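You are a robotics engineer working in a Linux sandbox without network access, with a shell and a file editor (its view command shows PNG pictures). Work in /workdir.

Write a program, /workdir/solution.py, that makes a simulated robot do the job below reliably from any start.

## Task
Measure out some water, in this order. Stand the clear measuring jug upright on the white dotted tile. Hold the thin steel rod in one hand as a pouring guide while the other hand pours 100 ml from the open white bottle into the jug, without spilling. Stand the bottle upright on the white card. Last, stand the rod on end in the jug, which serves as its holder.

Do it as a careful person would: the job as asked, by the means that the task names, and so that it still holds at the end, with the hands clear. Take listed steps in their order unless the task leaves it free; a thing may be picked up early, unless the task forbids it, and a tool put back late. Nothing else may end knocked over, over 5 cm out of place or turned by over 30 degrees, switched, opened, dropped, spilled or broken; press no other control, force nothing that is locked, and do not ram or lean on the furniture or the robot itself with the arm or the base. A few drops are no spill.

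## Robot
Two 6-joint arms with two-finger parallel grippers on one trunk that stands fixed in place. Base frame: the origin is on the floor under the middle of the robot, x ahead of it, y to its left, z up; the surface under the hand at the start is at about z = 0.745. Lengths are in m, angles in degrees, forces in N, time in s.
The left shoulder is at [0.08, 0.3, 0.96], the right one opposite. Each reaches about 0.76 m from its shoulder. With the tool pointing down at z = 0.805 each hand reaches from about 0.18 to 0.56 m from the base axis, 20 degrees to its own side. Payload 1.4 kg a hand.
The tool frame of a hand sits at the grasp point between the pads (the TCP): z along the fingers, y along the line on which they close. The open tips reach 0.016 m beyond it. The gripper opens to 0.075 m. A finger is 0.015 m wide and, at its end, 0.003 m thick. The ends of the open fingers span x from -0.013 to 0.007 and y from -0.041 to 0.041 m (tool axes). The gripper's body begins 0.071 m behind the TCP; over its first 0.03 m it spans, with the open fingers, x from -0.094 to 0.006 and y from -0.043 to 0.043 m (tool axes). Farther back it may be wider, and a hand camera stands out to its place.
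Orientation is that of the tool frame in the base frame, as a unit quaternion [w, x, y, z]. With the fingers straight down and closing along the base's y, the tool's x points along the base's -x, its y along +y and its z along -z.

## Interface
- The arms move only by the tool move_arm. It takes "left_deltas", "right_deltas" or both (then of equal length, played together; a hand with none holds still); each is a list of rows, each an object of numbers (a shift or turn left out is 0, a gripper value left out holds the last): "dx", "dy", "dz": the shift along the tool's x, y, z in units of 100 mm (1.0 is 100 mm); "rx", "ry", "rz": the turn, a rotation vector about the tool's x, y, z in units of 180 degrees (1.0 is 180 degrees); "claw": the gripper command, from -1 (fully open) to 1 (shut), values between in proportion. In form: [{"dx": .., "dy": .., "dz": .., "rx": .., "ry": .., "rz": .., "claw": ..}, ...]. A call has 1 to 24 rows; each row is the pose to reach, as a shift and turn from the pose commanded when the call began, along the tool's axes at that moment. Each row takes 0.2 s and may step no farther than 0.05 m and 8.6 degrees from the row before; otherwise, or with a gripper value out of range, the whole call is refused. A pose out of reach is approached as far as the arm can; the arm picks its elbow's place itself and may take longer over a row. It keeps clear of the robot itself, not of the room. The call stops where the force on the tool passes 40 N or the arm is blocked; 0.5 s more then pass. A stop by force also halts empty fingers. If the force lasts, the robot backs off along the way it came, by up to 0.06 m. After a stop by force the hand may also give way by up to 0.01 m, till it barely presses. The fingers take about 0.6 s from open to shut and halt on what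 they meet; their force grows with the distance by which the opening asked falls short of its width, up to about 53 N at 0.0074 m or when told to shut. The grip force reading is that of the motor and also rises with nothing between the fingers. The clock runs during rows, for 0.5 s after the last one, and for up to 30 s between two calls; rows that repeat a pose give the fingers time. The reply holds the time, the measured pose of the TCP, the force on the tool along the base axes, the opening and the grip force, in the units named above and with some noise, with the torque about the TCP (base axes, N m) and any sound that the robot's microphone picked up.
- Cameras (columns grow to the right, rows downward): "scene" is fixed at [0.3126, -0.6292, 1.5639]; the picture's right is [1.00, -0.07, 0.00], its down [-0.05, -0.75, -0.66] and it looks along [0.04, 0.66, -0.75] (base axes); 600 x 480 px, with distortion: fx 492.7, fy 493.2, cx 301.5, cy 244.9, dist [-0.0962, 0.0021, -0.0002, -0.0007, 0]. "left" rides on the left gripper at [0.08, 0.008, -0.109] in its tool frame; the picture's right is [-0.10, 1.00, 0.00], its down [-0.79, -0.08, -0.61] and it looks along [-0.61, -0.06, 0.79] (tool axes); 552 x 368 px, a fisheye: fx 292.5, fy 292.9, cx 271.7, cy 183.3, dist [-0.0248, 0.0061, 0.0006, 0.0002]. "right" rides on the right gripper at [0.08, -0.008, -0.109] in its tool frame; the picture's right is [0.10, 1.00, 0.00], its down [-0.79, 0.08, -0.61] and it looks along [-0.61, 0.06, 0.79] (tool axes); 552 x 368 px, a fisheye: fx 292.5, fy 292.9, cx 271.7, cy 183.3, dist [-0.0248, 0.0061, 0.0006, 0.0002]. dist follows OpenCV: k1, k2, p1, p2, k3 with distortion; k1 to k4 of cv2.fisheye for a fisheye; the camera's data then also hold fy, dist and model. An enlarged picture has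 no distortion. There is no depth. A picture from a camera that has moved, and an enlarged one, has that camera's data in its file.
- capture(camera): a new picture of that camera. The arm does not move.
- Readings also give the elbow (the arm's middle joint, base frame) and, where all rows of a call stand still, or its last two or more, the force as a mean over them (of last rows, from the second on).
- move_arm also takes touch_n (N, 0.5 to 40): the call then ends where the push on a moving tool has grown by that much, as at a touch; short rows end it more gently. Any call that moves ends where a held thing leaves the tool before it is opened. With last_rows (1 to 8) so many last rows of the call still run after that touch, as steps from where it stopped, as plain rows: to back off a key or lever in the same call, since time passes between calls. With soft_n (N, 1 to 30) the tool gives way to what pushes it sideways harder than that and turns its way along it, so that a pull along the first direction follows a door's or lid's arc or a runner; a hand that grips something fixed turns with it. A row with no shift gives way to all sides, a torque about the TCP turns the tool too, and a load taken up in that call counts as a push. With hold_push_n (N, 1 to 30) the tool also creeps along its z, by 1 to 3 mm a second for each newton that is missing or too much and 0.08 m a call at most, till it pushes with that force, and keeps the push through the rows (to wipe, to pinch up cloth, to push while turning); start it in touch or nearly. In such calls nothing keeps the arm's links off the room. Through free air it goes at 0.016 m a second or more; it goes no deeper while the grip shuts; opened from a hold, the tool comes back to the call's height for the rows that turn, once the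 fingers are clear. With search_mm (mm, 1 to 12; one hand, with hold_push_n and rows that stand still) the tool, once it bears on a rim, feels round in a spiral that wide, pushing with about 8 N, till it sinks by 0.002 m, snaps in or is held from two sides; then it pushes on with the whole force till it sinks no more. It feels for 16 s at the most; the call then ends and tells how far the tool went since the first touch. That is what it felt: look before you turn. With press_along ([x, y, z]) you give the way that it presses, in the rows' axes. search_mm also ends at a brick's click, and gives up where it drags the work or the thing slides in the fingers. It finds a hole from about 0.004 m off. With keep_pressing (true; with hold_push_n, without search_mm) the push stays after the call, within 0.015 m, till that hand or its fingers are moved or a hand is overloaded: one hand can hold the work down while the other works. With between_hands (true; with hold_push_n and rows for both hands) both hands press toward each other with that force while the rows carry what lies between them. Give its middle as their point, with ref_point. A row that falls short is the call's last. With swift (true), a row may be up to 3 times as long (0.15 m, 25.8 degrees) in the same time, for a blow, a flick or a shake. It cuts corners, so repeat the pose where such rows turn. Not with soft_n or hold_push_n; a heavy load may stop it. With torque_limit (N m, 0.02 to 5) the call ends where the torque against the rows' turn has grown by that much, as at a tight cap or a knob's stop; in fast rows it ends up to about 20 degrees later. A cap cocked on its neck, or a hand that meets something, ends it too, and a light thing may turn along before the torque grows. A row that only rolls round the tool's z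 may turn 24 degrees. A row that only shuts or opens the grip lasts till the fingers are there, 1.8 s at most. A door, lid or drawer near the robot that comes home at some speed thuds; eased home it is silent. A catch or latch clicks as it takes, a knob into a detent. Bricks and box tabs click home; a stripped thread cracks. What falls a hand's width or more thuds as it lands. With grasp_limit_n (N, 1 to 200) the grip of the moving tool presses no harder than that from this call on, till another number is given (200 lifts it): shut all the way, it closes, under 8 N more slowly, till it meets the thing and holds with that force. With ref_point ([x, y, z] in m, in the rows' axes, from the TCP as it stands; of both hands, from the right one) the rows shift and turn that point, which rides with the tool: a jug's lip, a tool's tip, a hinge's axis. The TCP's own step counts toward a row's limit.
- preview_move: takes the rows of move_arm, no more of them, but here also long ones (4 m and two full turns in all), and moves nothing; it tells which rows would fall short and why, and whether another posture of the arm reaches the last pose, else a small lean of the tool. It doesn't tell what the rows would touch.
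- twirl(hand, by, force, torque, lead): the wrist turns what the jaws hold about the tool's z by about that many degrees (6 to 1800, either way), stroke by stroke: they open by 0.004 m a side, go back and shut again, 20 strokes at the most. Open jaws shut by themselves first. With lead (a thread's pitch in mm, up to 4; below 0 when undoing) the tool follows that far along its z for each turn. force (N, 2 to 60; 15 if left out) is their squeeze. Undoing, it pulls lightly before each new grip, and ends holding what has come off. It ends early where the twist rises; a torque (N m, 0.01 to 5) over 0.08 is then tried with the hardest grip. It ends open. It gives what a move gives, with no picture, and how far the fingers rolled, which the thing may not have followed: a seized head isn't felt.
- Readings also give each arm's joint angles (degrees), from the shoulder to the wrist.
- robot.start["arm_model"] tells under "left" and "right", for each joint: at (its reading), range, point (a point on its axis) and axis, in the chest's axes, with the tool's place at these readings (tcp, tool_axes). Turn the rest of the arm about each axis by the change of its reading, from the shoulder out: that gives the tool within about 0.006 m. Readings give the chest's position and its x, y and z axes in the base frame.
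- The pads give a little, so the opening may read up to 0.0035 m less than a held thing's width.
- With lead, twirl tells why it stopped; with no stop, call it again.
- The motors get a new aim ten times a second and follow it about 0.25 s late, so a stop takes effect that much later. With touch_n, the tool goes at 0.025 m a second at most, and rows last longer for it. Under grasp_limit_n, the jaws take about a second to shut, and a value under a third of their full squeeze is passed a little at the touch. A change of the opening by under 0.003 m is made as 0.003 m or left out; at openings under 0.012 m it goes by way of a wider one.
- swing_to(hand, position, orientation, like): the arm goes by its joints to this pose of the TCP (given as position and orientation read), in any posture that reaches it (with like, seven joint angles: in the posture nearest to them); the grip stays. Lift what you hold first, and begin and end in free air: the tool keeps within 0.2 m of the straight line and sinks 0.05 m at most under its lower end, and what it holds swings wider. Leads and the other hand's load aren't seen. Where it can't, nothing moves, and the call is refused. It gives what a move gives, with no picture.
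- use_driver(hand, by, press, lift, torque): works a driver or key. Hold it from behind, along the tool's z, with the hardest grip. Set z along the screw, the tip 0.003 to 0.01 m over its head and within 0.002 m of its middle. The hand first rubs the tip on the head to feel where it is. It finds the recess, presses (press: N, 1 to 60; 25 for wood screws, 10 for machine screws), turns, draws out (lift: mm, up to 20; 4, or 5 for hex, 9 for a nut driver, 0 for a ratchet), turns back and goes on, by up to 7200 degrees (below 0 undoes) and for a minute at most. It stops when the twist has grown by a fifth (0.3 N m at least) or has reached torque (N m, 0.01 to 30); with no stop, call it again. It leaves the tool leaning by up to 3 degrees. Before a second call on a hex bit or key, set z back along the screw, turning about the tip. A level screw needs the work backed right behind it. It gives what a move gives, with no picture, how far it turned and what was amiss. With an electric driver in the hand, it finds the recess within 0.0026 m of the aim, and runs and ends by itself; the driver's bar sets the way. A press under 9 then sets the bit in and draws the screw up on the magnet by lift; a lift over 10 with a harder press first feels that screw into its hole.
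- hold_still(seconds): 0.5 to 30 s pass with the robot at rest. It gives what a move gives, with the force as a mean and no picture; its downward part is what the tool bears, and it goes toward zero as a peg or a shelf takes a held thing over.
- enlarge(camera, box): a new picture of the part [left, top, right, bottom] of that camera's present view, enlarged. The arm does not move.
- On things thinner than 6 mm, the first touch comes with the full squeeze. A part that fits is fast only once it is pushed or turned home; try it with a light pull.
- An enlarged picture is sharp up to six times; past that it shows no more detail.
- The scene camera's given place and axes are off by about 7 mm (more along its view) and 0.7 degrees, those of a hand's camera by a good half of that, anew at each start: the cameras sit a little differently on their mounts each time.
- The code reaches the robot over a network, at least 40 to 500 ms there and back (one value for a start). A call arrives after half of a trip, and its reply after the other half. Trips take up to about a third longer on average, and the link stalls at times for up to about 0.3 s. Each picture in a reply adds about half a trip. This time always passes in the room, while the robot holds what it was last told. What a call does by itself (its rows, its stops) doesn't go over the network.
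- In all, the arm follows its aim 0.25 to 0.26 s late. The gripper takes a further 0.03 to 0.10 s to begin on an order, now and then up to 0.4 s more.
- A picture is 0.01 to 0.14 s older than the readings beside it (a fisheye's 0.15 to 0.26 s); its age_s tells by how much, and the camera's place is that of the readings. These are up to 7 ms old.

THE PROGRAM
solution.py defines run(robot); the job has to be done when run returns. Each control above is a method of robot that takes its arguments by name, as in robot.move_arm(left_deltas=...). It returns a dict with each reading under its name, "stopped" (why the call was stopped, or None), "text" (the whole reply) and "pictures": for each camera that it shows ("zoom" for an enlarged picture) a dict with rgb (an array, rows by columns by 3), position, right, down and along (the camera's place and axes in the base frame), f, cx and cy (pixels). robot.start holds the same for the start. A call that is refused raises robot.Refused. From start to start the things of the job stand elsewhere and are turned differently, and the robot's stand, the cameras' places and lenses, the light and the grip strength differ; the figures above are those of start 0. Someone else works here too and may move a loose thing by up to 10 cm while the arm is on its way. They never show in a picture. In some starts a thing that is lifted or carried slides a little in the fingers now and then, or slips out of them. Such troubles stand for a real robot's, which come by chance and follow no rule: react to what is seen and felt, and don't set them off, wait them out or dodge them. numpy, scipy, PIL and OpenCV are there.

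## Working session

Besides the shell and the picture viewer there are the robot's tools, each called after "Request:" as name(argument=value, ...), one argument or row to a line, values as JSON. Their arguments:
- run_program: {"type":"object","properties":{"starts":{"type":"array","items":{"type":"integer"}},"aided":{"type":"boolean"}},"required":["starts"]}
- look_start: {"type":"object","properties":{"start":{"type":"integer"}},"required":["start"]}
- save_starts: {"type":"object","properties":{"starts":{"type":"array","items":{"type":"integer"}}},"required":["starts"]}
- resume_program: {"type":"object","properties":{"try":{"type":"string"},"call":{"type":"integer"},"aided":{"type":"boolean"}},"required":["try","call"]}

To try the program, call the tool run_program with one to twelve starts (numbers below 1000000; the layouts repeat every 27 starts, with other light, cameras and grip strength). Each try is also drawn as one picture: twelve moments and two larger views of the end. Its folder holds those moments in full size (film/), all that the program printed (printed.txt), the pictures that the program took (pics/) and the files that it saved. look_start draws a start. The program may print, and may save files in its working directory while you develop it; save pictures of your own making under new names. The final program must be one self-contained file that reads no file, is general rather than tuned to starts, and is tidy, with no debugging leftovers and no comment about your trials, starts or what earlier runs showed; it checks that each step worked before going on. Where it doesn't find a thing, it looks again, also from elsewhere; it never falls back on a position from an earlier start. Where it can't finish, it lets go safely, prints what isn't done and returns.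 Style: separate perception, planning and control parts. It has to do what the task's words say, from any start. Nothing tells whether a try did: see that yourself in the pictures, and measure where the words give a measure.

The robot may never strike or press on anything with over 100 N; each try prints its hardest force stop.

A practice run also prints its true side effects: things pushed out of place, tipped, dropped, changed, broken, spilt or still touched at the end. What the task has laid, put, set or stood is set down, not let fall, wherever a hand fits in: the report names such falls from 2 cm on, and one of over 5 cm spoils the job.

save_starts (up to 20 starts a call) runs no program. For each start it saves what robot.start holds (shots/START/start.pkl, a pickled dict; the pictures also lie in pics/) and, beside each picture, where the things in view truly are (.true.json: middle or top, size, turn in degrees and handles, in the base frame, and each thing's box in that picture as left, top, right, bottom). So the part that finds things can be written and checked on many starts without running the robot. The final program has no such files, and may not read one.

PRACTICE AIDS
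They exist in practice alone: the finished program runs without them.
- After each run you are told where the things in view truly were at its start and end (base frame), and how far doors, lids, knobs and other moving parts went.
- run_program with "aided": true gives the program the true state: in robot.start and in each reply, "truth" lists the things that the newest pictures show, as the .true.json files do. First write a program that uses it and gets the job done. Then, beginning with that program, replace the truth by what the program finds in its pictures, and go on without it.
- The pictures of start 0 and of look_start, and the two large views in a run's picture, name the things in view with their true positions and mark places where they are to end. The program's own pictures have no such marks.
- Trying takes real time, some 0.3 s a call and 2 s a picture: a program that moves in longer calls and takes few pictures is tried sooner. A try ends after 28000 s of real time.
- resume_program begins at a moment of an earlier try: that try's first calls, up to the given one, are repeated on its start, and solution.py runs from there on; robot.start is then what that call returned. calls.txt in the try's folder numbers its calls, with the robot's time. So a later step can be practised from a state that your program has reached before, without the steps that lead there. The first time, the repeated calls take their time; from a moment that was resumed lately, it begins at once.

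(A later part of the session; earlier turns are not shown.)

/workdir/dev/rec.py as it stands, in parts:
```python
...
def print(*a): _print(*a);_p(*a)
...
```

```bash
cd /workdir; cat src/00_head.py src/20_model.py src/30_views.py; awk 'length>120{print FILENAME": "FNR}' src/*.py; cd dev; python unused.py
```

```text
"""Measure 100 ml of water into a jug, with a steel rod as a pouring guide.

Parts: geometry, arm model, perception, planning, control, and the job itself.
Lengths are in metres and angles in radians; poses are 4 x 4 matrices in the base frame.
"""
import math
from dataclasses import dataclass, field

import cv2
import numpy as np
from scipy import ndimage
from scipy.optimize import least_squares
from scipy.spatial.transform import Rotation

rad = np.radians
RANDOM = np.random.default_rng(0)


class Trouble(Exception):
    """A step did not work out."""


SETBACKS = (Trouble, ValueError)  # a fit raises the latter where the pictures give it nothing to go by


# ======================================================================================
# Arm model
# ======================================================================================

SIDES = {"left": 1, "right": -1}
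FULL_GAP = 0.075
# Joints: base yaw, shoulder, elbow, wrist pitch, wrist yaw, roll.
JOINT_PLACES = np.array([[0, 0, 0], [0.02, 0, 0], [0, 0, 0.264], [0.245, 0, 0.06], [0.074, 0, 0], [0, 0, 0]])
JOINT_AXES = (Z, Y, Y, Y, Z, X)
JOINT_ZEROS = np.array([0, 0, math.pi / 2, 0, 0, 0])
# The limits keep away from the stretched elbow and from the wrist's singular posture.
JOINT_LOW = rad([-140, -84, 34, -85, -77, -116])
JOINT_HIGH = rad([140, 114, 171, 85, 77, 116])
FLANGE_TO_TOOL = turn(Y, math.pi / 2) @ shift([0.044, 0, 0.1663])
LINK_MASSES = ((1, (0, 0, 0.13), 1.4), (2, (0.12, 0, 0.055), 1.0), (3, (0.06, 0, 0.05), 0.45),
               (4, (0, 0, 0), 0.4), (5, (-0.044, 0, -0.1), 0.7))
JOINT_FLEX = rad([0, 0.036, 0, 0.39, 0, 0])  # per N m
JOINT_PLAY = rad([0, 0.21, 0.2, 0.12, 0.17, 0])
# Expected size of the errors: base turn and shift, joint zeros, camera turn and shift.
ERROR_SIZES = np.r_[rad([0.3, 1, 0.6]), 0.014, 0.004, 0.004, rad([0.1, 0.6, 0.8, 3, 2, 3]),
                    rad([0.3, 0.3, 0.3]), 0.003, 0.003, 0.005]


def tool_pose(position, azimuth, pitch, roll=0.0):
    """Tool that points towards the azimuth, pitched down; at roll 0 its camera is on the lower side."""
    return shift(position) @ turn(Z, azimuth) @ turn(Y, pitch) @ turn(X, roll) @ turn(Y, math.pi / 2)


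def link_frames(base, joints):
    """Frames of the six links, the last being the tool: (..., 6, 4, 4)."""
    joints = np.asarray(joints) - JOINT_ZEROS
    frames, frame = [], base
    for i in range(6):
        frame = frame @ shift(JOINT_PLACES[i]) @ turn(JOINT_AXES[i], joints[..., i])
        frames.append(frame)
    frames[-1] = frames[-1] @ FLANGE_TO_TOOL
    return np.stack(frames, -3)


def solve_joints(base, tool):
    """Closed-form inverse kinematics with the elbow up; NaN where the arm is too short."""
    flange = inverse(base) @ tool @ inverse(FLANGE_TO_TOOL)
    yaw = np.arctan2(flange[..., 1, 3], flange[..., 0, 3])
    flange = turn(Z, -yaw) @ flange
    pitch = np.arctan2(-flange[..., 2, 0], flange[..., 0, 0])
    wrist_yaw = np.arcsin(np.clip(flange[..., 1, 0], -1, 1))
    rest = turn(Z, -wrist_yaw) @ turn(Y, -pitch) @ flange
    roll = np.arctan2(rest[..., 2, 1], rest[..., 1, 1])
    out = flange[..., 0, 3] - JOINT_PLACES[1, 0] - JOINT_PLACES[4, 0] * np.cos(pitch)
    high = flange[..., 2, 3] + JOINT_PLACES[4, 0] * np.sin(pitch)
    upper, fore = norm(JOINT_PLACES[2]), norm(JOINT_PLACES[3])
    cosine = (out ** 2 + high ** 2 - upper ** 2 - fore ** 2) / (2 * upper * fore)
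    bend = np.arccos(np.where(np.abs(cosine) <= 1, cosine, np.nan))
    shoulder = np.arctan2(out, high) - np.arctan2(fore * np.sin(bend), upper + fore * np.cos(bend))
    elbow = bend + math.atan2(JOINT_PLACES[3, 2], JOINT_PLACES[3, 0])
    return np.stack([yaw, shoulder, elbow, wrap(pitch - shoulder - elbow + math.pi / 2), wrist_yaw, roll], -1)


class ArmModel:
    """Relates what an arm reads to where it truly is."""

    def __init__(self, name, camera_mount):
        self.name = name
        self.read_base = shift([0.06, 0.3 * SIDES[name], 0.96])
        self.read_mount = camera_mount
        self.set_errors(np.zeros(len(ERROR_SIZES)))

    def set_errors(self, errors):
        self.errors = errors
        self.base = self.read_base @ twist(errors[0:3], errors[3:6])
        self.zeros = errors[6:12]
        self.mount = self.read_mount @ twist(errors[12:15], errors[15:18])

    def sag(self, joints):
        frames = link_frames(self.read_base, joints)
        torque = np.zeros(np.shape(joints))
        for link, centre, mass in LINK_MASSES:
            place = frames[..., link, :3, :3] @ np.array(centre, float) + frames[..., link, :3, 3]
            for i in range(1, min(link, 4) + 1):
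                moment = np.cross(place - frames[..., i, :3, 3], -9.81 * mass * UP)
                torque[..., i] += (moment * frames[..., i, :3, JOINT_AXES[i]]).sum(-1)
        return JOINT_FLEX * torque + JOINT_PLAY * np.tanh(torque / 0.08)

    def true_joints(self, read_tool):
        joints = solve_joints(self.read_base, read_tool)
        return joints + self.zeros + self.sag(joints)

    def read_frames(self, joints):
        joints = joints - self.zeros
        return link_frames(self.read_base, joints - self.sag(joints))

    def read_tool(self, joints):
        return self.read_frames(joints)[..., 5, :, :]

    def frames(self, joints):
        return link_frames(self.base, joints)

    def tool(self, joints):
        return self.frames(joints)[..., 5, :, :]

    def solve(self, tool):
        return solve_joints(self.base, tool)

    def slack(self, joints):
        """Angle left to the nearest joint limit; negative if out of reach."""
        joints = joints - self.zeros
        return np.nan_to_num(np.minimum(joints - JOINT_LOW, JOINT_HIGH - joints).min(-1), nan=-1.0)


def calibrate(models, sightings):
    """Fit the arms' errors to sightings of the tile's dots, each a view and the pose found in it.

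    Returns the pose of the dots, up to a half turn, and each sighting's misfit.
    """
    first = sightings[0][1]
    joints, in_camera = [], []
    for view, pose in sightings:
        read = solve_joints(view.model.read_base, view.read_tool)
        joints.append(read + view.model.sag(read))
        in_camera.append(inverse(view.pose) @ pose @ turn(Z, 0.0 if pose[:3, 0] @ first[:3, 0] > 0 else math.pi))
    joints, in_camera = np.array(joints), np.array(in_camera)

    def dots_pose(values):
        return shift([values[-3], values[-2], TILE_TOP]) @ turn(Z, values[-1])

    def misfits(values):
        rows = np.zeros((len(sightings), 6))
        for model, errors in zip(models, values[:-3].reshape(len(models), -1)):
            model.set_errors(errors * ERROR_SIZES)
            own = np.array([view.model is model for view, _ in sightings])
            cameras = model.tool(joints[own] + model.zeros) @ model.mount
            spin, way = difference(cameras @ in_camera[own], dots_pose(values))
            rows[own] = np.c_[spin / rad(0.13), way / 0.0007]
        return rows

    guess = np.r_[np.zeros(len(ERROR_SIZES) * len(models)), first[:2, 3], yaw_of(first)]
    values = least_squares(lambda v: np.r_[misfits(v).ravel(), v[:-3]], guess, x_scale="jac").x
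    return dots_pose(values), np.sqrt((misfits(values) ** 2).mean(1))


# ======================================================================================
# Perception: pictures
# ======================================================================================

def gripper_outlines(gap):
    """Convex pieces of the gripper that its own camera sees, in the tool frame."""
    pieces = [[(x, y, z) for x in (-0.094, 0.006) for y in (-0.047, 0.047) for z in (-0.1, -0.069)]]
    for side in (-1, 1):
        shape = [(0.006, 0, 0.016), (-0.008, 0, 0.016), (0.006, 0.005, 0.016), (0.006, 0.011, -0.012),
                 (0.006, 0.027, -0.048), (0.006, 0.028, -0.07), (0.006, -0.001, -0.07), (-0.05, -0.001, -0.04)]
        pieces.append([(x, side * (gap / 2 + y), z) for x, y, z in shape])
    return [np.array(piece) for piece in pieces]


class View:
    """A picture from a hand's camera, with the camera's true pose."""

    def __init__(self, picture, model, gap):
        self.rgb = picture["rgb"]
        self.size = np.array(self.rgb.shape[1::-1])
        self.focal = np.array([picture["f"], picture.get("fy", picture["f"])])
        self.centre = np.array([picture["cx"], picture["cy"]])
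        self.fisheye = np.array(picture["dist"], float) if picture.get("model") == "fisheye" else None
        self.model, self.gap, self.fields = model, gap, {}
        self.read_tool = camera_pose(picture) @ inverse(model.read_mount)
        self.locate()

    def locate(self):
        self.tool = self.model.tool(self.model.true_joints(self.read_tool))
        self.pose = self.tool @ self.model.mount
        self.eye = self.pose[:3, 3]
        self.free = np.ones(self.rgb.shape[:2], np.uint8)
        for piece in gripper_outlines(self.gap):
            self.hide(apply(self.tool, piece), 0.002)

    def hide(self, points, margin=0.0):
        """Mark the convex outline of these points as not to be used."""
        pixels = self.project(points)
        if np.isfinite(pixels).all():
            outline = cv2.convexHull(np.clip(pixels, -5000, 5000).astype(np.int32))
            width = round(2 * margin * self.focal[0] / norm(points.mean(0) - self.eye))
            cv2.fillConvexPoly(self.free, outline, 0)
            cv2.polylines(self.free, [outline], True, 0, max(1, min(width, 100)))

    def project(self, points):
        local = (np.asarray(points, float) - self.eye) @ self.pose[:3, :3]
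        if self.fisheye is None:
            scale = 1 / np.where(local[..., 2] > 0.005, local[..., 2], np.nan)
        else:
            off_axis = norm(local[..., :2]) + 1e-12
            angle = np.arctan2(off_axis, local[..., 2])
            scale = angle * np.polyval([*self.fisheye[::-1], 1], np.minimum(angle, 1.6) ** 2) / off_axis
        return self.centre + self.focal * local[..., :2] * scale[..., None]

    def normalised(self, pixels):
        flat = (np.asarray(pixels, float).reshape(-1, 2) - self.centre) / self.focal
        if self.fisheye is None:
            return flat
        return cv2.fisheye.undistortPoints(flat[:, None], np.eye(3), self.fisheye)[:, 0]

    def usable(self, pixels):
        inside = ((pixels >= 1) & (pixels <= self.size - 2)).all(-1)
        if self.fisheye is not None:
            inside &= norm(pixels - self.centre) < 1.02 * self.focal[0]
        index = np.where(inside[..., None], pixels + 0.5, 0).astype(int)
        return inside & (self.free[index[..., 1], index[..., 0]] > 0)

    def box_round(self, points):
        """Square part of this picture that holds the points, as far as they are in it."""
        pixels = np.clip(self.project(points), 0, self.size)
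        low, high = np.nanmin(pixels, 0), np.nanmax(pixels, 0)
        side = int(np.clip((high - low).max(), self.size[0] / 6, self.size[1]))
        corner = np.clip((low + high - side) / 2, 0, self.size - side).astype(int)
        return [int(v) for v in (*corner, *(corner + side))]


def camera_pose(picture):
    pose = shift(picture["position"])
    pose[:3, :3] = Rotation.from_matrix(np.array([picture["right"], picture["down"], picture["along"]]).T).as_matrix()
    return pose


def sample(image, pixels):
    """Bilinear look-up in an image at an array of pixel positions."""
    flat = np.nan_to_num(pixels, nan=-1.0).astype(np.float32).reshape(-1, 2)
    count = len(flat)
    flat = np.pad(flat, ((0, 1024 - count % 1024), (0, 0))).reshape(-1, 1024, 2)
    values = cv2.remap(image, flat, None, cv2.INTER_LINEAR, borderMode=cv2.BORDER_REPLICATE)
    return values.reshape((-1,) + image.shape[2:])[:count].reshape(pixels.shape[:-1] + image.shape[2:])


def blur(image, sigma):
    return cv2.GaussianBlur(image, (0, 0), sigma)


def grey(view):
    return view.rgb.astype(np.float32).mean(2)


unused ['_', '__getitem__', 'run']
lines 2558 longest 120 over 120: 0
```

```bash
cd /workdir; cat src/32_tile.py src/38_water.py
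```

```text
# ======================================================================================
# Perception: the tile
# ======================================================================================

DOT_PITCH, DOT_RADIUS = 0.012, 0.0023
TILE_DOTS = np.array([[(i - 3) * DOT_PITCH, (j - 2.5) * DOT_PITCH, 0] for i in range(7) for j in range(6)])
TILE_MIDDLE = np.array([0, -0.0085, 0])  # from the middle of the dots, towards the lettering


def dark_spots(view, near, reach=0.12, step=0.0005):
    """Places, level with the tile's top, of spots that look like its dots."""
    points = sheet(shift([near[0], near[1], TILE_TOP]), reach, step)
    pixels = view.project(points)
    light = blur(np.log(sample(grey(view), pixels) + 10), 0.7 * DOT_RADIUS / step)
    xx, yy, xy = (cv2.Sobel(light, cv2.CV_32F, *order, scale=0.25) for order in ((2, 0), (0, 2), (1, 1)))
    strength = ((xx + yy) / 2 - np.hypot((xx - yy) / 2, xy)) * (DOT_RADIUS / step) ** 2
    peaks = (strength == cv2.dilate(strength, np.ones((13, 13)))) & (strength > 0.03) & view.usable(pixels)
    return points[peaks][np.argsort(-strength[peaks])[:150]]


def dot_lattice(spots):
    """Places of all of TILE_DOTS, up to a half turn, if enough of the spots lie in that pattern."""
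    places = spots[:, :2]
    apart = norm(places[:, None] - places)
    for seed in np.argsort(np.abs(np.sort(apart, 1)[:, 1:5] - DOT_PITCH).sum(1))[:15]:
        steps = places[np.argsort(apart[seed])[1:5]] - places[seed]
        areas = steps[0, 0] * steps[:, 1] - steps[0, 1] * steps[:, 0]
        if not 0.6 < areas.max() / DOT_PITCH ** 2 < 1.6:
            continue
        cells = (places - places[seed]) @ np.linalg.inv(np.array([steps[0], steps[areas.argmax()]]))
        for reach, slack in ((1, 0.25), (2, 0.25), (3, 0.15), (6, 0.12), (6, 0.1)):
            whole = np.round(cells)
            fits = (np.abs(cells - whole).max(1) < slack) & (np.abs(whole).max(1) <= reach)
            mapping = cv2.findHomography(places[fits], whole[fits])[0] if fits.sum() >= 6 else None
            if mapping is None:
                break
            cells = cv2.perspectiveTransform(places[None], mapping)[0]
        else:
            pattern = TILE_DOTS[:, :2] / DOT_PITCH + [3, 2.5]
            trials = np.array([turned + [i, j] for turned in (pattern, pattern[:, ::-1] * [-1, 1])
                               for i in range(-6, 7) for j in range(-6, 7)])
            counts = (norm(trials[:, :, None] - whole[fits]) < 0.1).any(2).sum(1)
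            second, best = np.argsort(counts)[-2:]
            if counts[best] >= max(30, counts[second] + 3):
                found = cv2.perspectiveTransform(trials[best][None], np.linalg.inv(mapping))[0]
                return np.c_[found, spots[0, 2] + 0 * found[:, 0]]
    return None


def dot_offsets(image, pixels_of):
    """How far each dot lies from where it is expected, and how dark it is against the tile.

    pixels_of gives the pixels at which points in the frame of the dots are expected.
    """
    window = sheet(np.eye(4), 0.0048, 0.0003).reshape(-1, 3)
    window = window[norm(window) < 0.0048]
    rim = norm(window) > 0.0038
    plane = np.c_[window[:, :2], np.ones(len(window))]
    light = sample(image, pixels_of(TILE_DOTS[:, None] + window))
    dark = 1 - light / np.maximum(light[:, rim] @ np.linalg.pinv(plane[rim]).T @ plane.T, 1)
    depth = np.percentile(dark, 93, axis=1, keepdims=True)
    weight = np.clip(dark / np.maximum(depth, 1e-3), 0.25, 0.75) - 0.25 + 1e-9
    offsets = weight @ window / weight.sum(1, keepdims=True)
    inside = norm(window - offsets[:, None]) < DOT_RADIUS
    is_round = np.abs(2 * weight - inside).sum(1) < 0.5 * inside.sum(1)
    return offsets, np.where(is_round, depth[:, 0], 0)


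def pose_from_dots(view, dots, pixels):
    flat = view.normalised(pixels)
    _, spin, way = cv2.solvePnP(dots, flat, np.eye(3), None, flags=cv2.SOLVEPNP_IPPE)
    spin, way = cv2.solvePnPRefineLM(dots, flat, np.eye(3), None, spin, way)
    return view.pose @ twist(spin.ravel(), way.ravel())


def find_dots(view, near):
    """Pose of the tile's dots, up to a half turn, or None."""
    spots = dark_spots(view, near)
    dots = dot_lattice(spots) if len(spots) >= 30 else None
    if dots is None:
        return None
    pose, image = pose_from_dots(view, TILE_DOTS, view.project(dots)), grey(view)
    for slack in (0.001, 0.0004, 0.00025):
        offsets, depth = dot_offsets(image, lambda points: view.project(apply(pose, points)))
        pixels = view.project(apply(pose, TILE_DOTS + offsets))
        good = (depth > 0.05) & (norm(offsets) < slack) & view.usable(pixels)
        if good.sum() < 28:
            return None
        pose = pose_from_dots(view, TILE_DOTS[good], pixels[good])
    return pose


def lettering_evidence(view, dots):
    """Positive if the tile reaches farther beyond its dots on the side of TILE_MIDDLE than on the other."""
    strips = np.array([[(x, y, 0) for x in np.linspace(-0.04, 0.04, 17)] for y in (-0.055, 0.055)])
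    light = np.median(sample(grey(view), view.project(apply(dots, strips))), 1)
    return math.log((light[0] + 1) / (light[1] + 1))


def tile_from_dots(dots, views, before=None):
    """Pose of the tile's top, given that of its dots up to a half turn, and perhaps where it was before."""
    dots = shift([*dots[:2, 3], TILE_TOP]) @ turn(Z, yaw_of(dots))
    evidence = sum(np.clip(lettering_evidence(view, dots), -0.5, 0.5) for view in views)
    if before is not None and norm(apply(before, -TILE_MIDDLE) - dots[:3, 3]) < 0.006:
        evidence += 2 * before[:3, 0] @ dots[:3, 0]
    return dots @ turn(Z, 0.0 if evidence > 0 else math.pi) @ shift(TILE_MIDDLE)


# ======================================================================================
# Perception: the water
# ======================================================================================

WATER_INDEX = 1.333
BORDER_STEP, PATCH_STEP, PATCH_REACH = 0.00015, 0.0004, 0.004
PATCH = sheet(np.eye(4), PATCH_REACH, PATCH_STEP)
CREEP_SIZES = [0.003] * 3 + [0.00016, 0.00016, 0.0002]  # turns and shifts that the arm's readings may miss


def jug_volume(depth):
    """Millilitres that the jug holds at this depth."""
    return 1e6 * math.pi * depth * (0.0481 + 0.0355 * depth) ** 2


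def seen_through_water(points, eye, depth):
    """Where on their own level the points seem to lie when a sheet of water covers them."""
    out, height = points[..., :2] - eye[:2], eye[2] - points[..., 2:]
    slope = norm(out)[..., None] / height
    for _ in range(3):
        stretch = height / (height - depth + depth / np.sqrt(WATER_INDEX ** 2 + (WATER_INDEX ** 2 - 1) * slope ** 2))
        slope = stretch * norm(out)[..., None] / height
    return np.concatenate([eye[:2] + stretch * out, points[..., 2:]], -1)


def creep_modes(points, eye):
    """How points seem to move on their own level as the camera turns about each axis, and shifts along each."""
    rays = (points - eye)[..., None, :]
    moves = np.concatenate(np.broadcast_arrays(np.cross(np.eye(3), rays), np.eye(3)), -2)
    return np.swapaxes(moves - rays * moves[..., 2:] / rays[..., 2:], -1, -2)


def robust_solution(rows, seen, doubts, guess, leeway):
    """Solve doubtful linear equations, some of them quite wrong, for values near a guess. Also returns the misfits."""
    rest = 0.0
    for _ in range(8):
        weight = 1 / np.hypot(doubts, 0.7 * rest)
        weighted = np.vstack([rows * weight[:, None], np.diag(1 / leeway)])
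        values = np.linalg.lstsq(weighted, np.r_[seen * weight, guess / leeway], rcond=None)[0]
        rest = seen - rows @ values
    return values, rest


def tile_border():
    """Points round short pieces of the tile's border, as (piece, across, along, xyz), and which way each faces."""
    side, place = grid(rad([0, 90, 180, 270]), np.arange(-0.045, 0.046, 0.005))
    across, along = np.meshgrid(np.arange(-12, 13) * BORDER_STEP, np.arange(-16, 17, 2) * BORDER_STEP, indexing="ij")
    outward = heading(side)[:, None, None]
    points = (TILE_HALF + across[..., None]) * outward
    return TILE_MIDDLE + points + (place[:, None, None] + along)[..., None] * np.cross(UP, outward), heading(side)


def border_shifts(now, first):
    """How far outward the pieces of the border have moved between two pictures of them, and how doubtful that is."""
    now, first = now.mean(2), first.mean(2)
    slope = np.gradient((now + first) / 2, BORDER_STEP, axis=1)
    terms = np.stack(np.broadcast_arrays(-slope, first, 1.0, np.arange(first.shape[1])), -1)
    solver = np.linalg.pinv(terms)
    values = solver @ (now - first)[..., None]
    rest = now - first - (terms @ values)[..., 0]
    return values[:, 0, 0], np.hypot(2.5 * np.hypot(rest.std(1), 0.1) * norm(solver[:, 0]), 1e-5)


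def patch_shifts(now, first):
    """Two directions for each patch, how far its pattern has moved along them, and how doubtful that is."""
    ramps = (PATCH + UP).reshape(-1, 3)

    def pattern(pictures):
        """Light and its two slopes, less what a change of shade could bring."""
        layers = np.stack([pictures, *np.gradient(pictures, PATCH_STEP, axis=(2, 1))], -1).reshape(-1, len(ramps), 3)
        return layers - ramps @ (np.linalg.pinv(ramps) @ layers)

    now, first = pattern(now), pattern(first)
    first *= (norm(now[..., 0]) / (norm(first[..., 0]) + 1e-6))[:, None, None]
    slopes, change = (now + first)[..., 1:] / 2, (first - now)[..., :1]
    power, ways = np.linalg.eigh(np.swapaxes(slopes, 1, 2) @ slopes)
    shared = ((now[..., 1:] @ ways) * (first[..., 1:] @ ways)).sum(1)
    clear = shared > 0.6 * power + 1e-6
    shared = np.where(clear, shared, np.inf)
    shifts = (change * (slopes @ ways)).sum(1) / shared
    noise = np.hypot((change - slopes @ ways @ shifts[..., None]).std(1), 0.1)
    doubts = np.where(clear, np.hypot(3 * noise * np.sqrt(np.abs(power)) / shared, 1.5e-5), np.inf)
    return np.swapaxes(ways, 1, 2), shifts, doubts


def from_jug_axis(points, eye, jug, heights):
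    """How far from the jug's axis the lines of sight to the points pass at these heights, along the last axis."""
    rays = ((eye - points) / (eye - points)[..., 2:])[..., None, :]
    passing = points[..., None, :] + rays * (np.asarray(heights) - points[..., 2:])[..., None]
    return norm((passing - jug[:3, 3])[..., :2])


def open_patches(scene, eye):
    """Points in small squares of the bench and the tile that are seen past the jug, in the frame of the dots."""
    places = sheet(scene["tile"], 0.13, 2 * PATCH_REACH).reshape(-1, 3)
    places = scene.ground(places[scene.on_bench(places)])
    heights = np.linspace(0, JUG_HEIGHT, 8)
    beside = (from_jug_axis(places, eye, scene["jug"], TILE_TOP + heights) > jug_radius(heights) + 0.008).all(1)
    fittings = placed(scene["jug"], JUG_FITTINGS)
    beside &= (norm(np.cross(fittings[:, :3] - eye, unit(places - eye)[:, None])) > fittings[:, 3] + 0.005).all(1)
    return apply(inverse(scene.dots()), places[beside])[:, None, None] + PATCH


class WaterGauge:
    """Tells the water's depth from how it displaces the tile's dots.

    The tile's dry corners and the specks on the bench show how the camera creeps meanwhile. Points are given in the
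    frame of the dots.
    """

    def __init__(self, views, scene, depth):
        """The views are taken from one place, and show the jug with this depth of water."""
        view = views[0]
        self.dots, self.bias, self.creep = scene.dots(), np.zeros_like(TILE_DOTS), np.zeros(6)
        self.depth, self.first_depth, self.zero = depth, depth, 0.0
        eye, jug = apply(inverse(self.dots), view.eye), inverse(self.dots) @ scene["jug"]

        def in_view(points):
            return view.usable(self.pixels(view, points, 0.0))

        self.usable = (from_jug_axis(TILE_DOTS, eye, jug, [0, 0.02]).max(-1) < 0.0425) & in_view(TILE_DOTS)
        self.register(view)
        border, outward = tile_border()
        dry = ((from_jug_axis(border, eye, jug, [0, 0.02]).min(-1) > JUG_FOOT + 0.003) & in_view(border)).all((1, 2))
        self.border, self.outward = border[dry], outward[dry]
        patches = open_patches(scene, view.eye)
        self.patches = patches[in_view(patches).all((1, 2))]
        self.first_marks = self.dry_marks(view)
        readings = [reading[0] for reading in map(self.measure, views[1:]) if reading]
        self.zero = np.mean(readings) - depth if readings else 0.0

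    def register(self, view):
        """Fit the pose of the dots to this picture and note where each lies, so that the camera's errors drop out."""
        shifts = sheet(np.eye(4), 0.009, 0.0005).reshape(-1, 3)
        spots = TILE_DOTS[:, None] + np.vstack([np.zeros(3), ring(np.zeros(3), 2 * DOT_RADIUS, 8)])
        light = np.log(sample(grey(view), self.pixels(view, shifts[:, None, None] + spots, self.depth)) + 10)
        dark = np.clip(light[..., 1:].min(-1) - light[..., 0], 0, 0.2).sum(1) / 0.2
        first = self.dots = self.dots @ shift(shifts[(dark - norm(shifts) / 0.004).argmax()])

        def misfits(values, points, pixels):
            self.dots = first @ twist(0.02 * values[:3], 0.005 * values[3:])
            return np.r_[(self.pixels(view, points, self.depth) - pixels).ravel() / 0.15, values]

        for _ in range(4):
            offsets, contrast = self.dot_offsets(view, self.depth)
            good = self.usable & (contrast > 0.1)
            seen = TILE_DOTS[good], self.pixels(view, (TILE_DOTS + offsets)[good], self.depth)
            misfits(least_squares(misfits, np.zeros(6), loss="soft_l1", args=seen).x, *seen)
        for _ in range(3):
            offsets, contrast = self.dot_offsets(view, self.depth)
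            self.bias = self.bias + offsets
        self.usable &= (contrast > 0.1) & (norm(offsets) < 0.0001) & (norm(self.bias) < 0.001)

    def apparent(self, view, points, depth):
        """Where in the frame of the dots its points seem to lie."""
        eye = apply(inverse(self.dots), view.eye)
        return seen_through_water(points + creep_modes(points, eye) @ self.creep, eye, depth)

    def pixels(self, view, points, depth):
        return view.project(apply(self.dots, self.apparent(view, points, depth)))

    def dot_offsets(self, view, depth):
        return dot_offsets(grey(view), lambda points: self.pixels(view, points + self.bias[:, None], depth))

    def dry_marks(self, view):
        light = blur(grey(view), 0.9)
        return [sample(light, self.pixels(view, points, 0.0)) for points in (self.border, self.patches)]

    def creep_equations(self, view, eye):
        """What the dry marks tell of the creep that is not yet accounted for: rows, shifts and doubts."""
        border, patches = zip(self.dry_marks(view), self.first_marks)
        ways, *of_patches = patch_shifts(*patches)
        rows = [self.outward[:, None] @ creep_modes(self.border.mean((1, 2)), eye),
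                ways @ creep_modes(self.patches.mean((1, 2)), eye)[:, :2]]
        shifts, doubts = (np.append(*both) for both in zip(border_shifts(*border), of_patches))
        return np.vstack([part.reshape(-1, 6) for part in rows]), shifts, doubts

    def measure(self, view):
        """The depth, and how far the dots stray from it, which tells of ripples; None if they do not show."""
        depth, eye = self.depth, apply(inverse(self.dots), view.eye)
        for _ in range(6):
            offsets, contrast = self.dot_offsets(view, depth)
            good = self.usable & (contrast > 0.1)
            if good.sum() < 8:
                return None
            rising = self.apparent(view, TILE_DOTS, depth + 0.001) - self.apparent(view, TILE_DOTS, depth)
            dot_rows = np.dstack([rising / 0.001, creep_modes(TILE_DOTS, eye)])[good, :2].reshape(-1, 7)
            rows, shifts, doubts = self.creep_equations(view, eye)
            values, rest = robust_solution(np.vstack([dot_rows, np.c_[0 * shifts, rows]]),
                                           np.r_[offsets[good, :2].ravel(), shifts],
                                           np.r_[np.full(len(dot_rows), 2e-5), doubts],
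                                           np.r_[0, -self.creep], np.r_[1, CREEP_SIZES])
            depth, self.creep = float(np.clip(depth + values[0], -0.003, 0.05)), self.creep + values[1:]
        self.depth = depth
        return depth - self.zero, np.median(norm(rest[:len(dot_rows)].reshape(-1, 2)))

    def level(self, readings, patient):
        """The depth that these readings agree on; None if it is worth waiting for the water to calm down."""
        depths, strays = np.array(readings[-3 if patient else -6:]).T
        calm = strays < 0.00004
        unchanged = calm.all() and abs(depths[-1] - self.first_depth) < 0.001
        steady = calm.sum() == 3 and np.ptp(depths) < 0.0005
        return float(np.median(depths)) if unchanged or steady or not patient else None
```

```bash
cd /workdir; grep "grip .* (0,)" runs/0[23]*/log.txt | awk '$7<0.0066{print $1}' | cut -d: -f1 | cut -d/ -f2 | cut -d_ -f1 | sort | uniq -c; grep -h "grip .* (0,)" runs/0{28,29,30,31}*/log.txt | awk '{printf "%.3f\n",$7}' | sort -n | uniq -c | tr '\n' ';'
```

```text
      1 025
      6 026
      8 027
      8 028
      4 029
      7 030
      7 031
      5 036
     12 0.004;      8 0.005;      6 0.006;      7 0.007;     19 0.008;      5 0.009;    119 0.010;      4 0.011;      2 0.013;      3 0.014;      1 0.015;     12 0.065;     15 0.066;     29 0.067;
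```

```bash
cd /workdir; grep -B3 -A3 "grip .* (0,) 0.00[45]" runs/031_start21[78]/log.txt | cut -c1-170 | head -50
```

```text
runs/031_start217/log.txt-[573 t953 v200] grip left (0.042,) 0.0423 0.0 [-1.3, -0.6, 0.1]
runs/031_start217/log.txt-[575 t956 v201] find jug 1 0.34 err [ 18. -12.   1.] yaw 0/113 tilt 0.0/0
runs/031_start217/log.txt-[575 t956 v201] still there jug True
runs/031_start217/log.txt:[583 t968 v201] grip left (0,) 0.0043 57.9 [0.1, -0.8, 0.2]
runs/031_start217/log.txt-[586 t972 v201]   settle left jug [-5, 5, -12] [-1, 0, -1]
runs/031_start217/log.txt-[588 t990 v201] emptied 110.0221096874338
```

```bash
cd /workdir; cat src/[0-6]*.py > solution.py; cp -r src dev/src_037; md5sum solution.py; tail -8 solution.py
```

```text
1ecfe78ffab717433d6709bb4890e01a  solution.py
        if not self.rod_stands_in_jug():
            raise Trouble("the rod is not to be seen in the jug")


def run(robot):
    job = Job(robot)
    job.work()
    job.finish()
```

Request:
run_program(
  starts=[231,232,233,234,235,236,237,238],
)

```text
start 231: the program ran to its end; ended at 917 s after 507 calls; force stops 0; side effects: none; picture: runs/037_start231/film.png
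truly, at the start (base frame, m): measuring jug middle [0.494, 0.113, 0.817], turned -108.0 degrees; calibration tile middle [0.335, 0.032, 0.753], turned -83.0 degrees; extension bar middle [0.223, 0.123, 0.754], turned -96.0 degrees; water bottle middle [0.327, -0.122, 0.839], turned 164.0 degrees; index card middle [0.512, -0.147, 0.746], turned -151.0 degrees; bottle cap middle [0.53, 0.37, 0.753], turned 0.0 degrees
truly, at the end (base frame, m): measuring jug middle [0.326, 0.028, 0.833], turned 174.0 degrees; calibration tile middle [0.335, 0.032, 0.753], turned -83.0 degrees; extension bar middle [0.312, 0.03, 0.84], turned 172.0 degrees; water bottle middle [0.514, -0.147, 0.841], turned -178.0 degrees; index card middle [0.514, -0.146, 0.746], turned -151.0 degrees; bottle cap middle [0.53, 0.37, 0.753], turned 0.0 degrees
truly, parts that move: right wall cupboard door turns from 0 (shut) to 108 (open) degrees: 0 at the start, 0 to 0 on the way, 0 at the end
The jug holds about 100 ml.

start 232: the program ran to its end; ended at 1456 s after 891 calls; force stops 0; side effects: none; picture: runs/037_start232/film.png
truly, at the start (base frame, m): measuring jug middle [0.489, -0.075, 0.817], turned 0.0 degrees; calibration tile middle [0.301, -0.095, 0.753], turned 179.0 degrees; extension bar middle [0.383, 0.111, 0.754], turned -115.0 degrees; water bottle middle [0.299, -0.287, 0.839], turned -160.0 degrees; index card middle [0.53, -0.273, 0.746], turned 9.0 degrees; bottle cap middle [0.53, 0.27, 0.753], turned 0.0 degrees
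truly, at the end (base frame, m): measuring jug middle [0.316, -0.09, 0.833], turned 9.0 degrees; calibration tile middle [0.301, -0.095, 0.753], turned 179.0 degrees; extension bar middle [0.298, -0.063, 0.84], turned 96.0 degrees; water bottle middle [0.535, -0.273, 0.841], turned -173.0 degrees; index card middle [0.523, -0.271, 0.746], turned 10.0 degrees; bottle cap middle [0.53, 0.27, 0.753], turned 0.0 degrees
truly, parts that move: right wall cupboard door turns from 0 (shut) to 108 (open) degrees: 0 at the start, 0 to 0 on the way, 0 at the end; left wall cupboard door turns from 0 (shut) to 108 (open) degrees: 0 at the start, 0 to 0 on the way, 0 at the end
Trouble in pouring the water along the rod: the bottle has run dry.
Trouble in pouring the water along the rod: move_arm: right hand out of reach, approached as far as the arm can: row 14 (row 14: the arm would meet the other arm; short by 0.004 m and 2.0 degrees).
Trouble in standing the bottle on the card: the bottle does not stand on the card.
The jug holds about 98 ml.

start 233: the program ran to its end; ended at 882 s after 484 calls; force stops 0; side effects: none; picture: runs/037_start233/film.png
truly, at the start (base frame, m): measuring jug middle [0.631, 0.007, 0.817], turned 166.0 degrees; calibration tile middle [0.418, -0.125, 0.753], turned -36.0 degrees; extension bar middle [0.422, 0.126, 0.754], turned 87.0 degrees; water bottle middle [0.38, -0.28, 0.84], turned -43.0 degrees; index card middle [0.555, -0.164, 0.746], turned 112.0 degrees; bottle cap middle [0.63, 0.27, 0.753], turned 0.0 degrees
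truly, at the end (base frame, m): measuring jug middle [0.407, -0.122, 0.833], turned 158.0 degrees; calibration tile middle [0.418, -0.125, 0.753], turned -36.0 degrees; extension bar middle [0.388, -0.124, 0.84], turned 166.0 degrees; water bottle middle [0.557, -0.165, 0.841], turned 4.0 degrees; index card middle [0.556, -0.163, 0.746], turned 111.0 degrees; bottle cap middle [0.63, 0.27, 0.753], turned 0.0 degrees
The jug holds about 99 ml.

start 234: the program ran to its end; ended at 1096 s after 573 calls; force stops 0; side effects: none; picture: runs/037_start234/film.png
truly, at the start (base frame, m): measuring jug middle [0.642, 0.103, 0.817], turned -83.0 degrees; calibration tile middle [0.446, 0.018, 0.753], turned -65.0 degrees; extension bar middle [0.369, 0.185, 0.754], turned -48.0 degrees; water bottle middle [0.372, -0.163, 0.839], turned 174.0 degrees; index card middle [0.585, -0.157, 0.746], turned 149.0 degrees; bottle cap middle [0.63, 0.37, 0.753], turned 0.0 degrees
truly, at the end (base frame, m): measuring jug middle [0.464, 0.014, 0.833], turned 3.0 degrees; calibration tile middle [0.446, 0.018, 0.753], turned -65.0 degrees; extension bar middle [0.432, 0.036, 0.838], turned 128.0 degrees; water bottle middle [0.586, -0.161, 0.841], turned -160.0 degrees; index card middle [0.586, -0.155, 0.746], turned 149.0 degrees; bottle cap middle [0.63, 0.37, 0.753], turned 0.0 degrees
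truly, parts that move: right wall cupboard door turns from 0 (shut) to 108 (open) degrees: 0 at the start, 0 to 0 on the way, 0 at the end
Trouble in standing the jug on the tile: the jug does not stand in the middle of the tile.
The jug holds about 100 ml.

start 235: the program ran to its end; ended at 2659 s after 1512 calls; force stops 0; side effects: none; picture: runs/037_start235/film.png
truly, at the start (base frame, m): measuring jug middle [0.576, 0.16, 0.817], turned 47.0 degrees; calibration tile middle [0.336, 0.039, 0.753], turned -101.0 degrees; extension bar middle [0.345, 0.227, 0.754], turned 108.0 degrees; water bottle middle [0.41, -0.242, 0.839], turned -98.0 degrees; index card middle [0.519, -0.206, 0.746], turned 3.0 degrees; bottle cap middle [0.58, 0.32, 0.753], turned 0.0 degrees
truly, at the end (base frame, m): measuring jug middle [0.354, 0.034, 0.833], turned -23.0 degrees; calibration tile middle [0.336, 0.039, 0.753], turned -101.0 degrees; extension bar middle [0.335, 0.067, 0.839], turned 112.0 degrees; water bottle middle [0.522, -0.207, 0.841], turned -19.0 degrees; index card middle [0.522, -0.204, 0.746], turned 3.0 degrees; bottle cap middle [0.58, 0.32, 0.753], turned 0.0 degrees
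truly, parts that move: right wall cupboard door turns from 0 (shut) to 108 (open) degrees: 0 at the start, 0 to 0 on the way, 0 at the end
Trouble in pouring the water along the rod: the bottle has run dry.
Trouble in pouring the water along the rod: move_arm: right hand out of reach, approached as far as the arm can: row 2 (row 2: the arm would meet the other arm; short by 0.006 m and 5.0 degrees).
The jug holds about 98 ml.

start 236: the program ran to its end; ended at 1038 s after 536 calls; force stops 0; side effects: none; picture: runs/037_start236/film.png
truly, at the start (base frame, m): measuring jug middle [0.521, 0.211, 0.817], turned -119.0 degrees; calibration tile middle [0.345, 0.05, 0.753], turned 14.0 degrees; extension bar middle [0.283, 0.216, 0.754], turned -106.0 degrees; water bottle middle [0.289, -0.167, 0.839], turned -117.0 degrees; index card middle [0.521, -0.034, 0.746], turned 40.0 degrees; bottle cap middle [0.53, 0.37, 0.753], turned 0.0 degrees
truly, at the end (base frame, m): measuring jug middle [0.339, 0.045, 0.833], turned -178.0 degrees; calibration tile middle [0.345, 0.05, 0.753], turned 14.0 degrees; extension bar middle [0.327, 0.061, 0.84], turned 147.0 degrees; water bottle middle [0.521, -0.038, 0.841], turned -123.0 degrees; index card middle [0.524, -0.032, 0.746], turned 40.0 degrees; bottle cap middle [0.53, 0.37, 0.753], turned 0.0 degrees
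truly, parts that move: right wall cupboard door turns from 0 (shut) to 108 (open) degrees: 0 at the start, 0 to 0 on the way, 0 at the end
The jug holds about 99 ml.

start 237: the program ran to its end; ended at 985 s after 567 calls; force stops 0; side effects: none; picture: runs/037_start237/film.png
truly, at the start (base frame, m): measuring jug middle [0.608, 0.089, 0.817], turned -48.0 degrees; calibration tile middle [0.475, -0.135, 0.753], turned 113.0 degrees; extension bar middle [0.459, 0.247, 0.754], turned 80.0 degrees; water bottle middle [0.5, -0.282, 0.839], turned -161.0 degrees; index card middle [0.656, -0.222, 0.746], turned -47.0 degrees; bottle cap middle [0.63, 0.27, 0.753], turned 0.0 degrees
truly, at the end (base frame, m): measuring jug middle [0.495, -0.142, 0.833], turned -12.0 degrees; calibration tile middle [0.475, -0.135, 0.753], turned 113.0 degrees; extension bar middle [0.465, -0.119, 0.837], turned 129.0 degrees; water bottle middle [0.656, -0.224, 0.841], turned -100.0 degrees; index card middle [0.658, -0.22, 0.746], turned -47.0 degrees; bottle cap middle [0.63, 0.27, 0.753], turned 0.0 degrees
truly, parts that move: right wall cupboard door turns from 0 (shut) to 108 (open) degrees: 0 at the start, 0 to 0 on the way, 0 at the end
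Trouble in pouring the water along the rod: the rod is no longer where it was.
The jug holds about 99 ml.

start 238: the program ran to its end; ended at 852 s after 494 calls; force stops 0; side effects: none; picture: runs/037_start238/film.png
truly, at the start (base frame, m): measuring jug middle [0.568, -0.014, 0.817], turned -2.0 degrees; calibration tile middle [0.388, 0.106, 0.753], turned -79.0 degrees; extension bar middle [0.403, 0.274, 0.754], turned 71.0 degrees; water bottle middle [0.317, -0.229, 0.839], turned -28.0 degrees; index card middle [0.494, -0.184, 0.746], turned -16.0 degrees; bottle cap middle [0.58, 0.32, 0.753], turned 0.0 degrees
truly, at the end (base frame, m): measuring jug middle [0.408, 0.104, 0.833], turned 8.0 degrees; calibration tile middle [0.388, 0.106, 0.753], turned -79.0 degrees; extension bar middle [0.368, 0.121, 0.838], turned 150.0 degrees; water bottle middle [0.494, -0.191, 0.841], turned -16.0 degrees; index card middle [0.495, -0.183, 0.746], turned -16.0 degrees; bottle cap middle [0.58, 0.32, 0.753], turned 0.0 degrees
truly, parts that move: right wall cupboard door turns from 0 (shut) to 108 (open) degrees: 0 at the start, 0 to 0 on the way, 0 at the end
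The jug holds about 99 ml.
```

View /workdir/runs/037_start235/film.png

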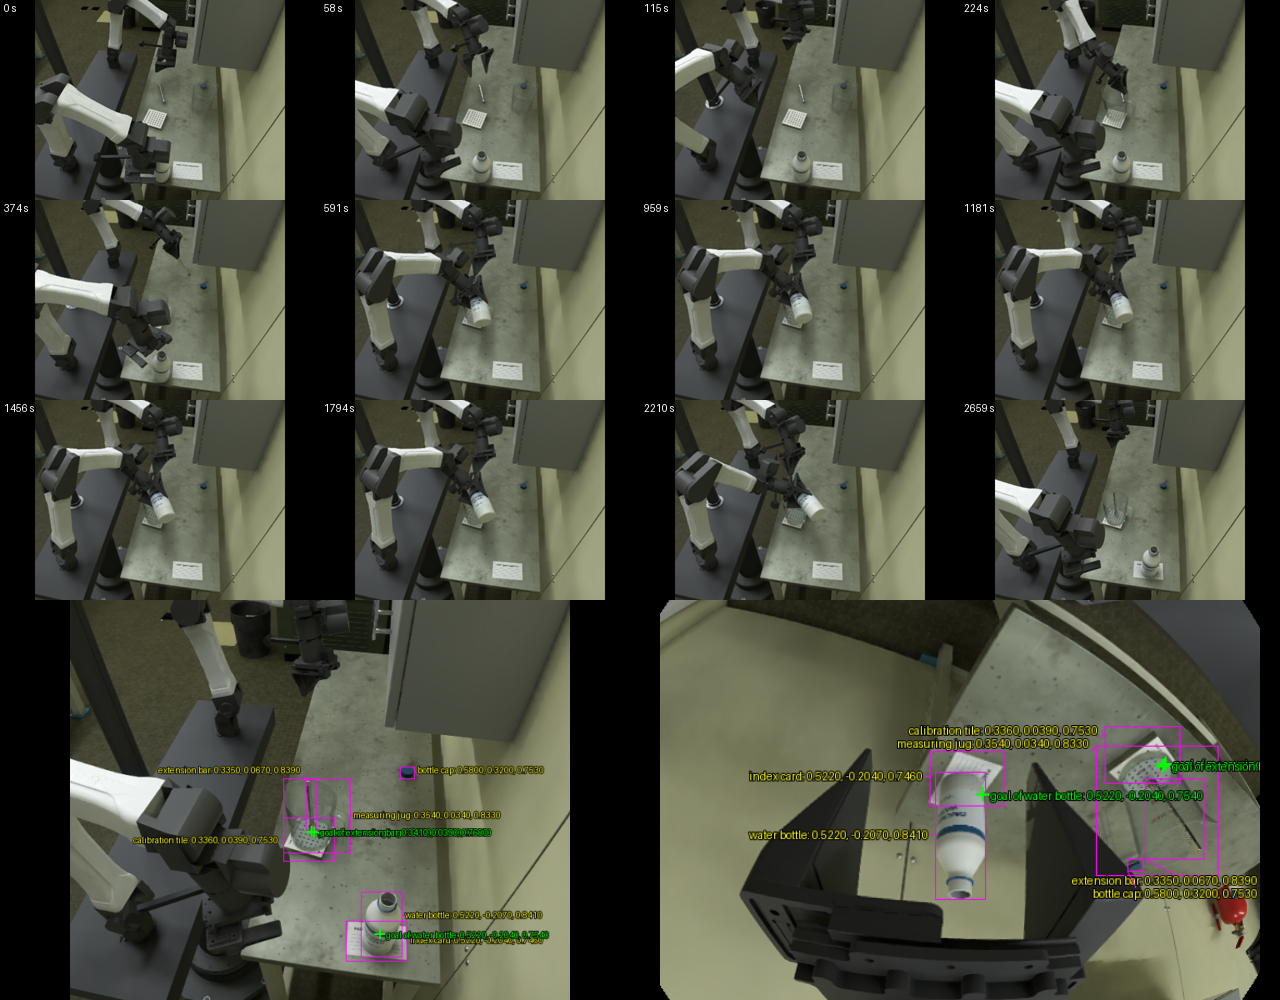

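View /workdir/runs/037_start232/film.png

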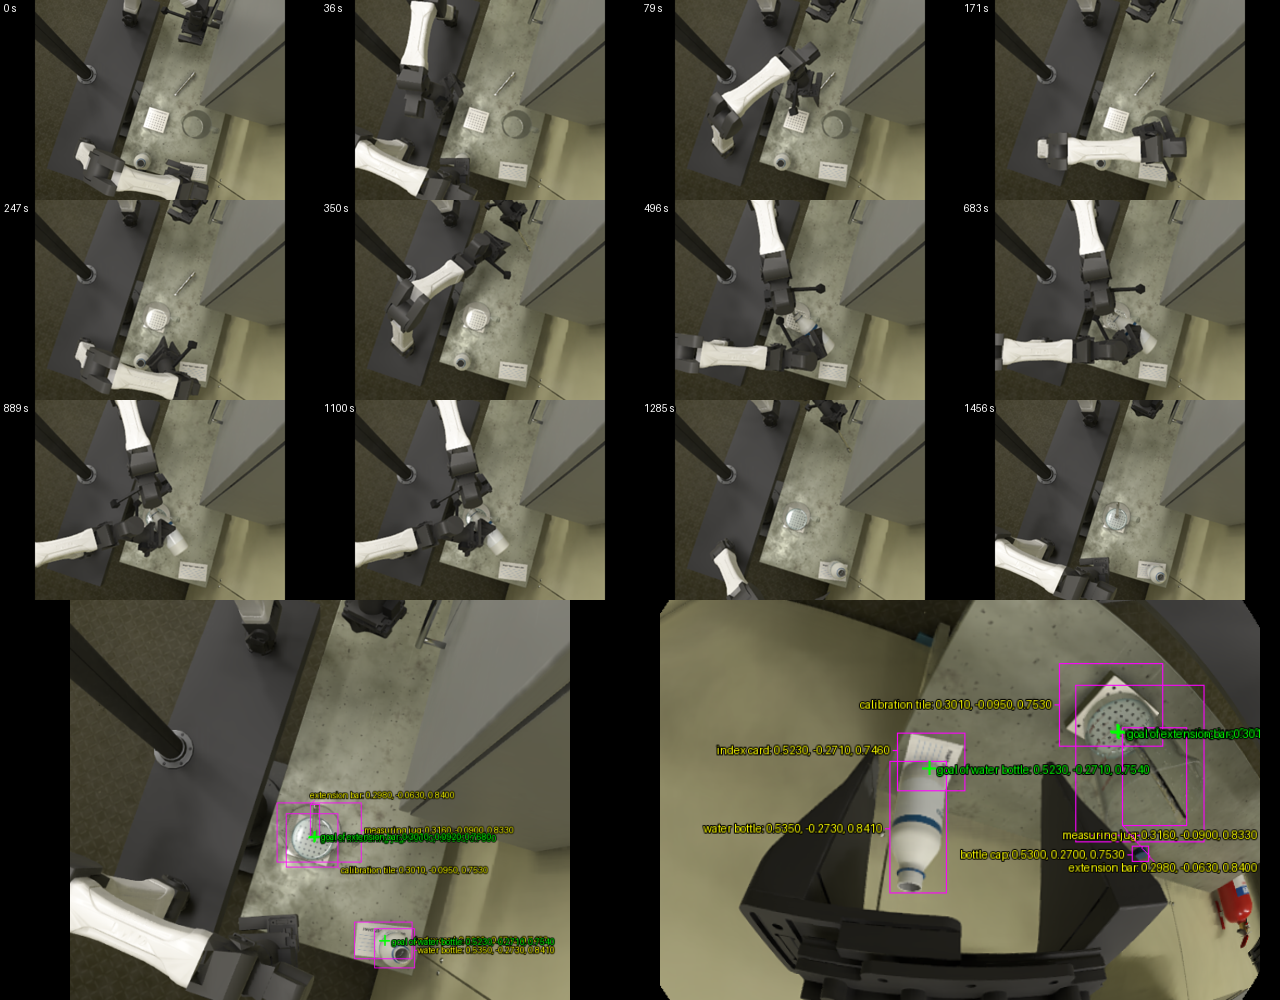

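```bash
cd /workdir/runs/037_start235; python - <<'E'
L=[l.split() for l in open('calls.txt')]
out=[];prev=None
for l in L:
    n=l[3][0]
    if prev and prev[0]==n: prev[1]+=1
    else: prev=[n,1,l[0],l[1]];out.append(prev)
# compress (hold,enlarge)*
s=''
for n,c,i,t in out:
    if int(i)>200: s+=(f'\n{i}@{float(t):.0f} ' if n=='m' else '')+n+(str(c) if c>1 else '')
s=s.replace('he'*11,'[11he]').replace('he'*3,'[3he]')
print(' '.join(s.split('\n'))[:6000])
E
ls pics | grep png | wc -l
```

```text
c 205@418 m8c2e5 220@438 mh 222@443 mhe 225@449 mh 227@454 mhe 230@459 mh 232@464 mhe 235@469 mh 237@474 mhe 240@479 mh 242@484 mhe 245@489 mh 247@494 mhe 250@499 mh 252@504 mhe 255@508 mh 257@513 mhe 260@518 mh 262@523 mhe 265@528 mh 267@532 mhe 270@537 mh 272@542 m[3he]he 281@558 mh 283@562 mhe 286@567 mh 288@572 mhe 291@577 mh 293@582 m[3he]he 302@597 mh 304@602 m[3he]he 313@617 mh 315@622 m[3he]he 324@637 mh 326@642 m[3he][3he][3he] 345@674 mh 347@679 m[3he][3he][3he] 366@712 mh 368@716 m[3he][3he] 381@738 mh 383@743 m[3he][3he][3he] 402@776 mh 404@780 m[3he][3he][3he] 423@812 m2[3he][3he][3he] 443@846 m2[3he][3he][3he] 463@880 m2[3he][3he][3he] 483@914 m2[3he][3he] 497@938 m2[3he][3he][3he] 517@971 m2[3he][3he][3he] 537@1005 m2[3he][3he][3he] 557@1039 m2[3he][3he][3he] 577@1073 m2[3he]hehe 589@1093 m2[3he][3he][3he] 609@1127 m2[3he]he 619@1143 m2[3he][3he][3he] 639@1177 m2[3he][3he] 653@1200 m2[3he][3he][3he] 673@1234 m2[3he][3he][3he] 693@1268 m2[3he][3he][3he] 713@1301 m2[3he][3he][3he] 733@1335 m2[3he]he 743@1351 m2[3he][3he][3he] 763@1385 m2[3he][3he][3he] 783@1418 m2[3he][3he][3he] 803@1452 m2[3he]hehe 815@1472 m2[3he][3he][3he] 835@1505 m2[3he][3he][3he] 855@1539 m2[3he][3he]hehe 873@1569 m2[3he][3he][3he] 893@1603 m2[3he][3he][3he] 913@1636 m2[3he][3he][3he] 933@1671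 m2[3he][3he][3he] 953@1705 m2[3he][3he][3he] 973@1739 m2[3he][3he][3he] 993@1772 m2[3he][3he][3he] 1013@1806 m2[3he][3he][3he] 1033@1840 m2[3he][3he][3he] 1053@1874 m2[3he][3he][3he] 1073@1908 m2[3he][3he][3he] 1093@1942 m2[3he][3he][3he] 1113@1979 m6c 1120@1996 m2c 1123@2000 m7c2e5 1137@2020 mh 1139@2022 mh 1141@2029 m6c 1148@2044 m2c 1151@2048 m7c2e5 1165@2067 m2he 1169@2074 m2he 1173@2080 m2he 1177@2086 m2he 1181@2093 m2he 1185@2100 m2he 1189@2106 m2he 1193@2112 m2he 1197@2119 m2he 1201@2125 m2he 1205@2132 m2he 1209@2139 m2he 1213@2145 m2he 1217@2152 m2he 1221@2159 m2he 1225@2165 m2he 1229@2172 m2he 1233@2178 m2he 1237@2184 m2he 1241@2191 m2he 1245@2197 m2he 1249@2204 m2he 1253@2210 m2he 1257@2217 m2he 1261@2223 m2he 1265@2230 m2he 1269@2236 m2he 1273@2242 m2he 1277@2249 m2he 1281@2255 m2he 1285@2262 m2he 1289@2268 m2he 1293@2275 m2he 1297@2281 m2he 1301@2288 m2he 1305@2294 m2he 1309@2300 m2he 1313@2307 m2he 1317@2313 m2he 1321@2320 m2he 1325@2326 m2he 1329@2333 m2he 1333@2339 m2he 1337@2346 m2he 1341@2352 m2he 1345@2359 m2he 1349@2365 m2he 1353@2372 m2hehe 1359@2382 m2[3he] 1367@2395 m2[3he] 1375@2409 m2[3he] 1383@2422 m2[3he] 1391@2435 m2[3he] 1399@2448 m2[3he] 1407@2462 m2[3he] 1415@2475 m2[3he] 1423@2492 m8c 1432@2507 m10ce 1444@2532 mce 1447@2537 mce 1450@2543 mce 1453@2545 m2ce 1457@2556 mce 1460@2559 mce 1463@2567 m4ce 1469@2581 mce 1472@2585 mc 1474@2589 m13ce 1489@2614 mce 1492@2620 m2ce 1496@2630 mce 1499@2637 m14
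599
```

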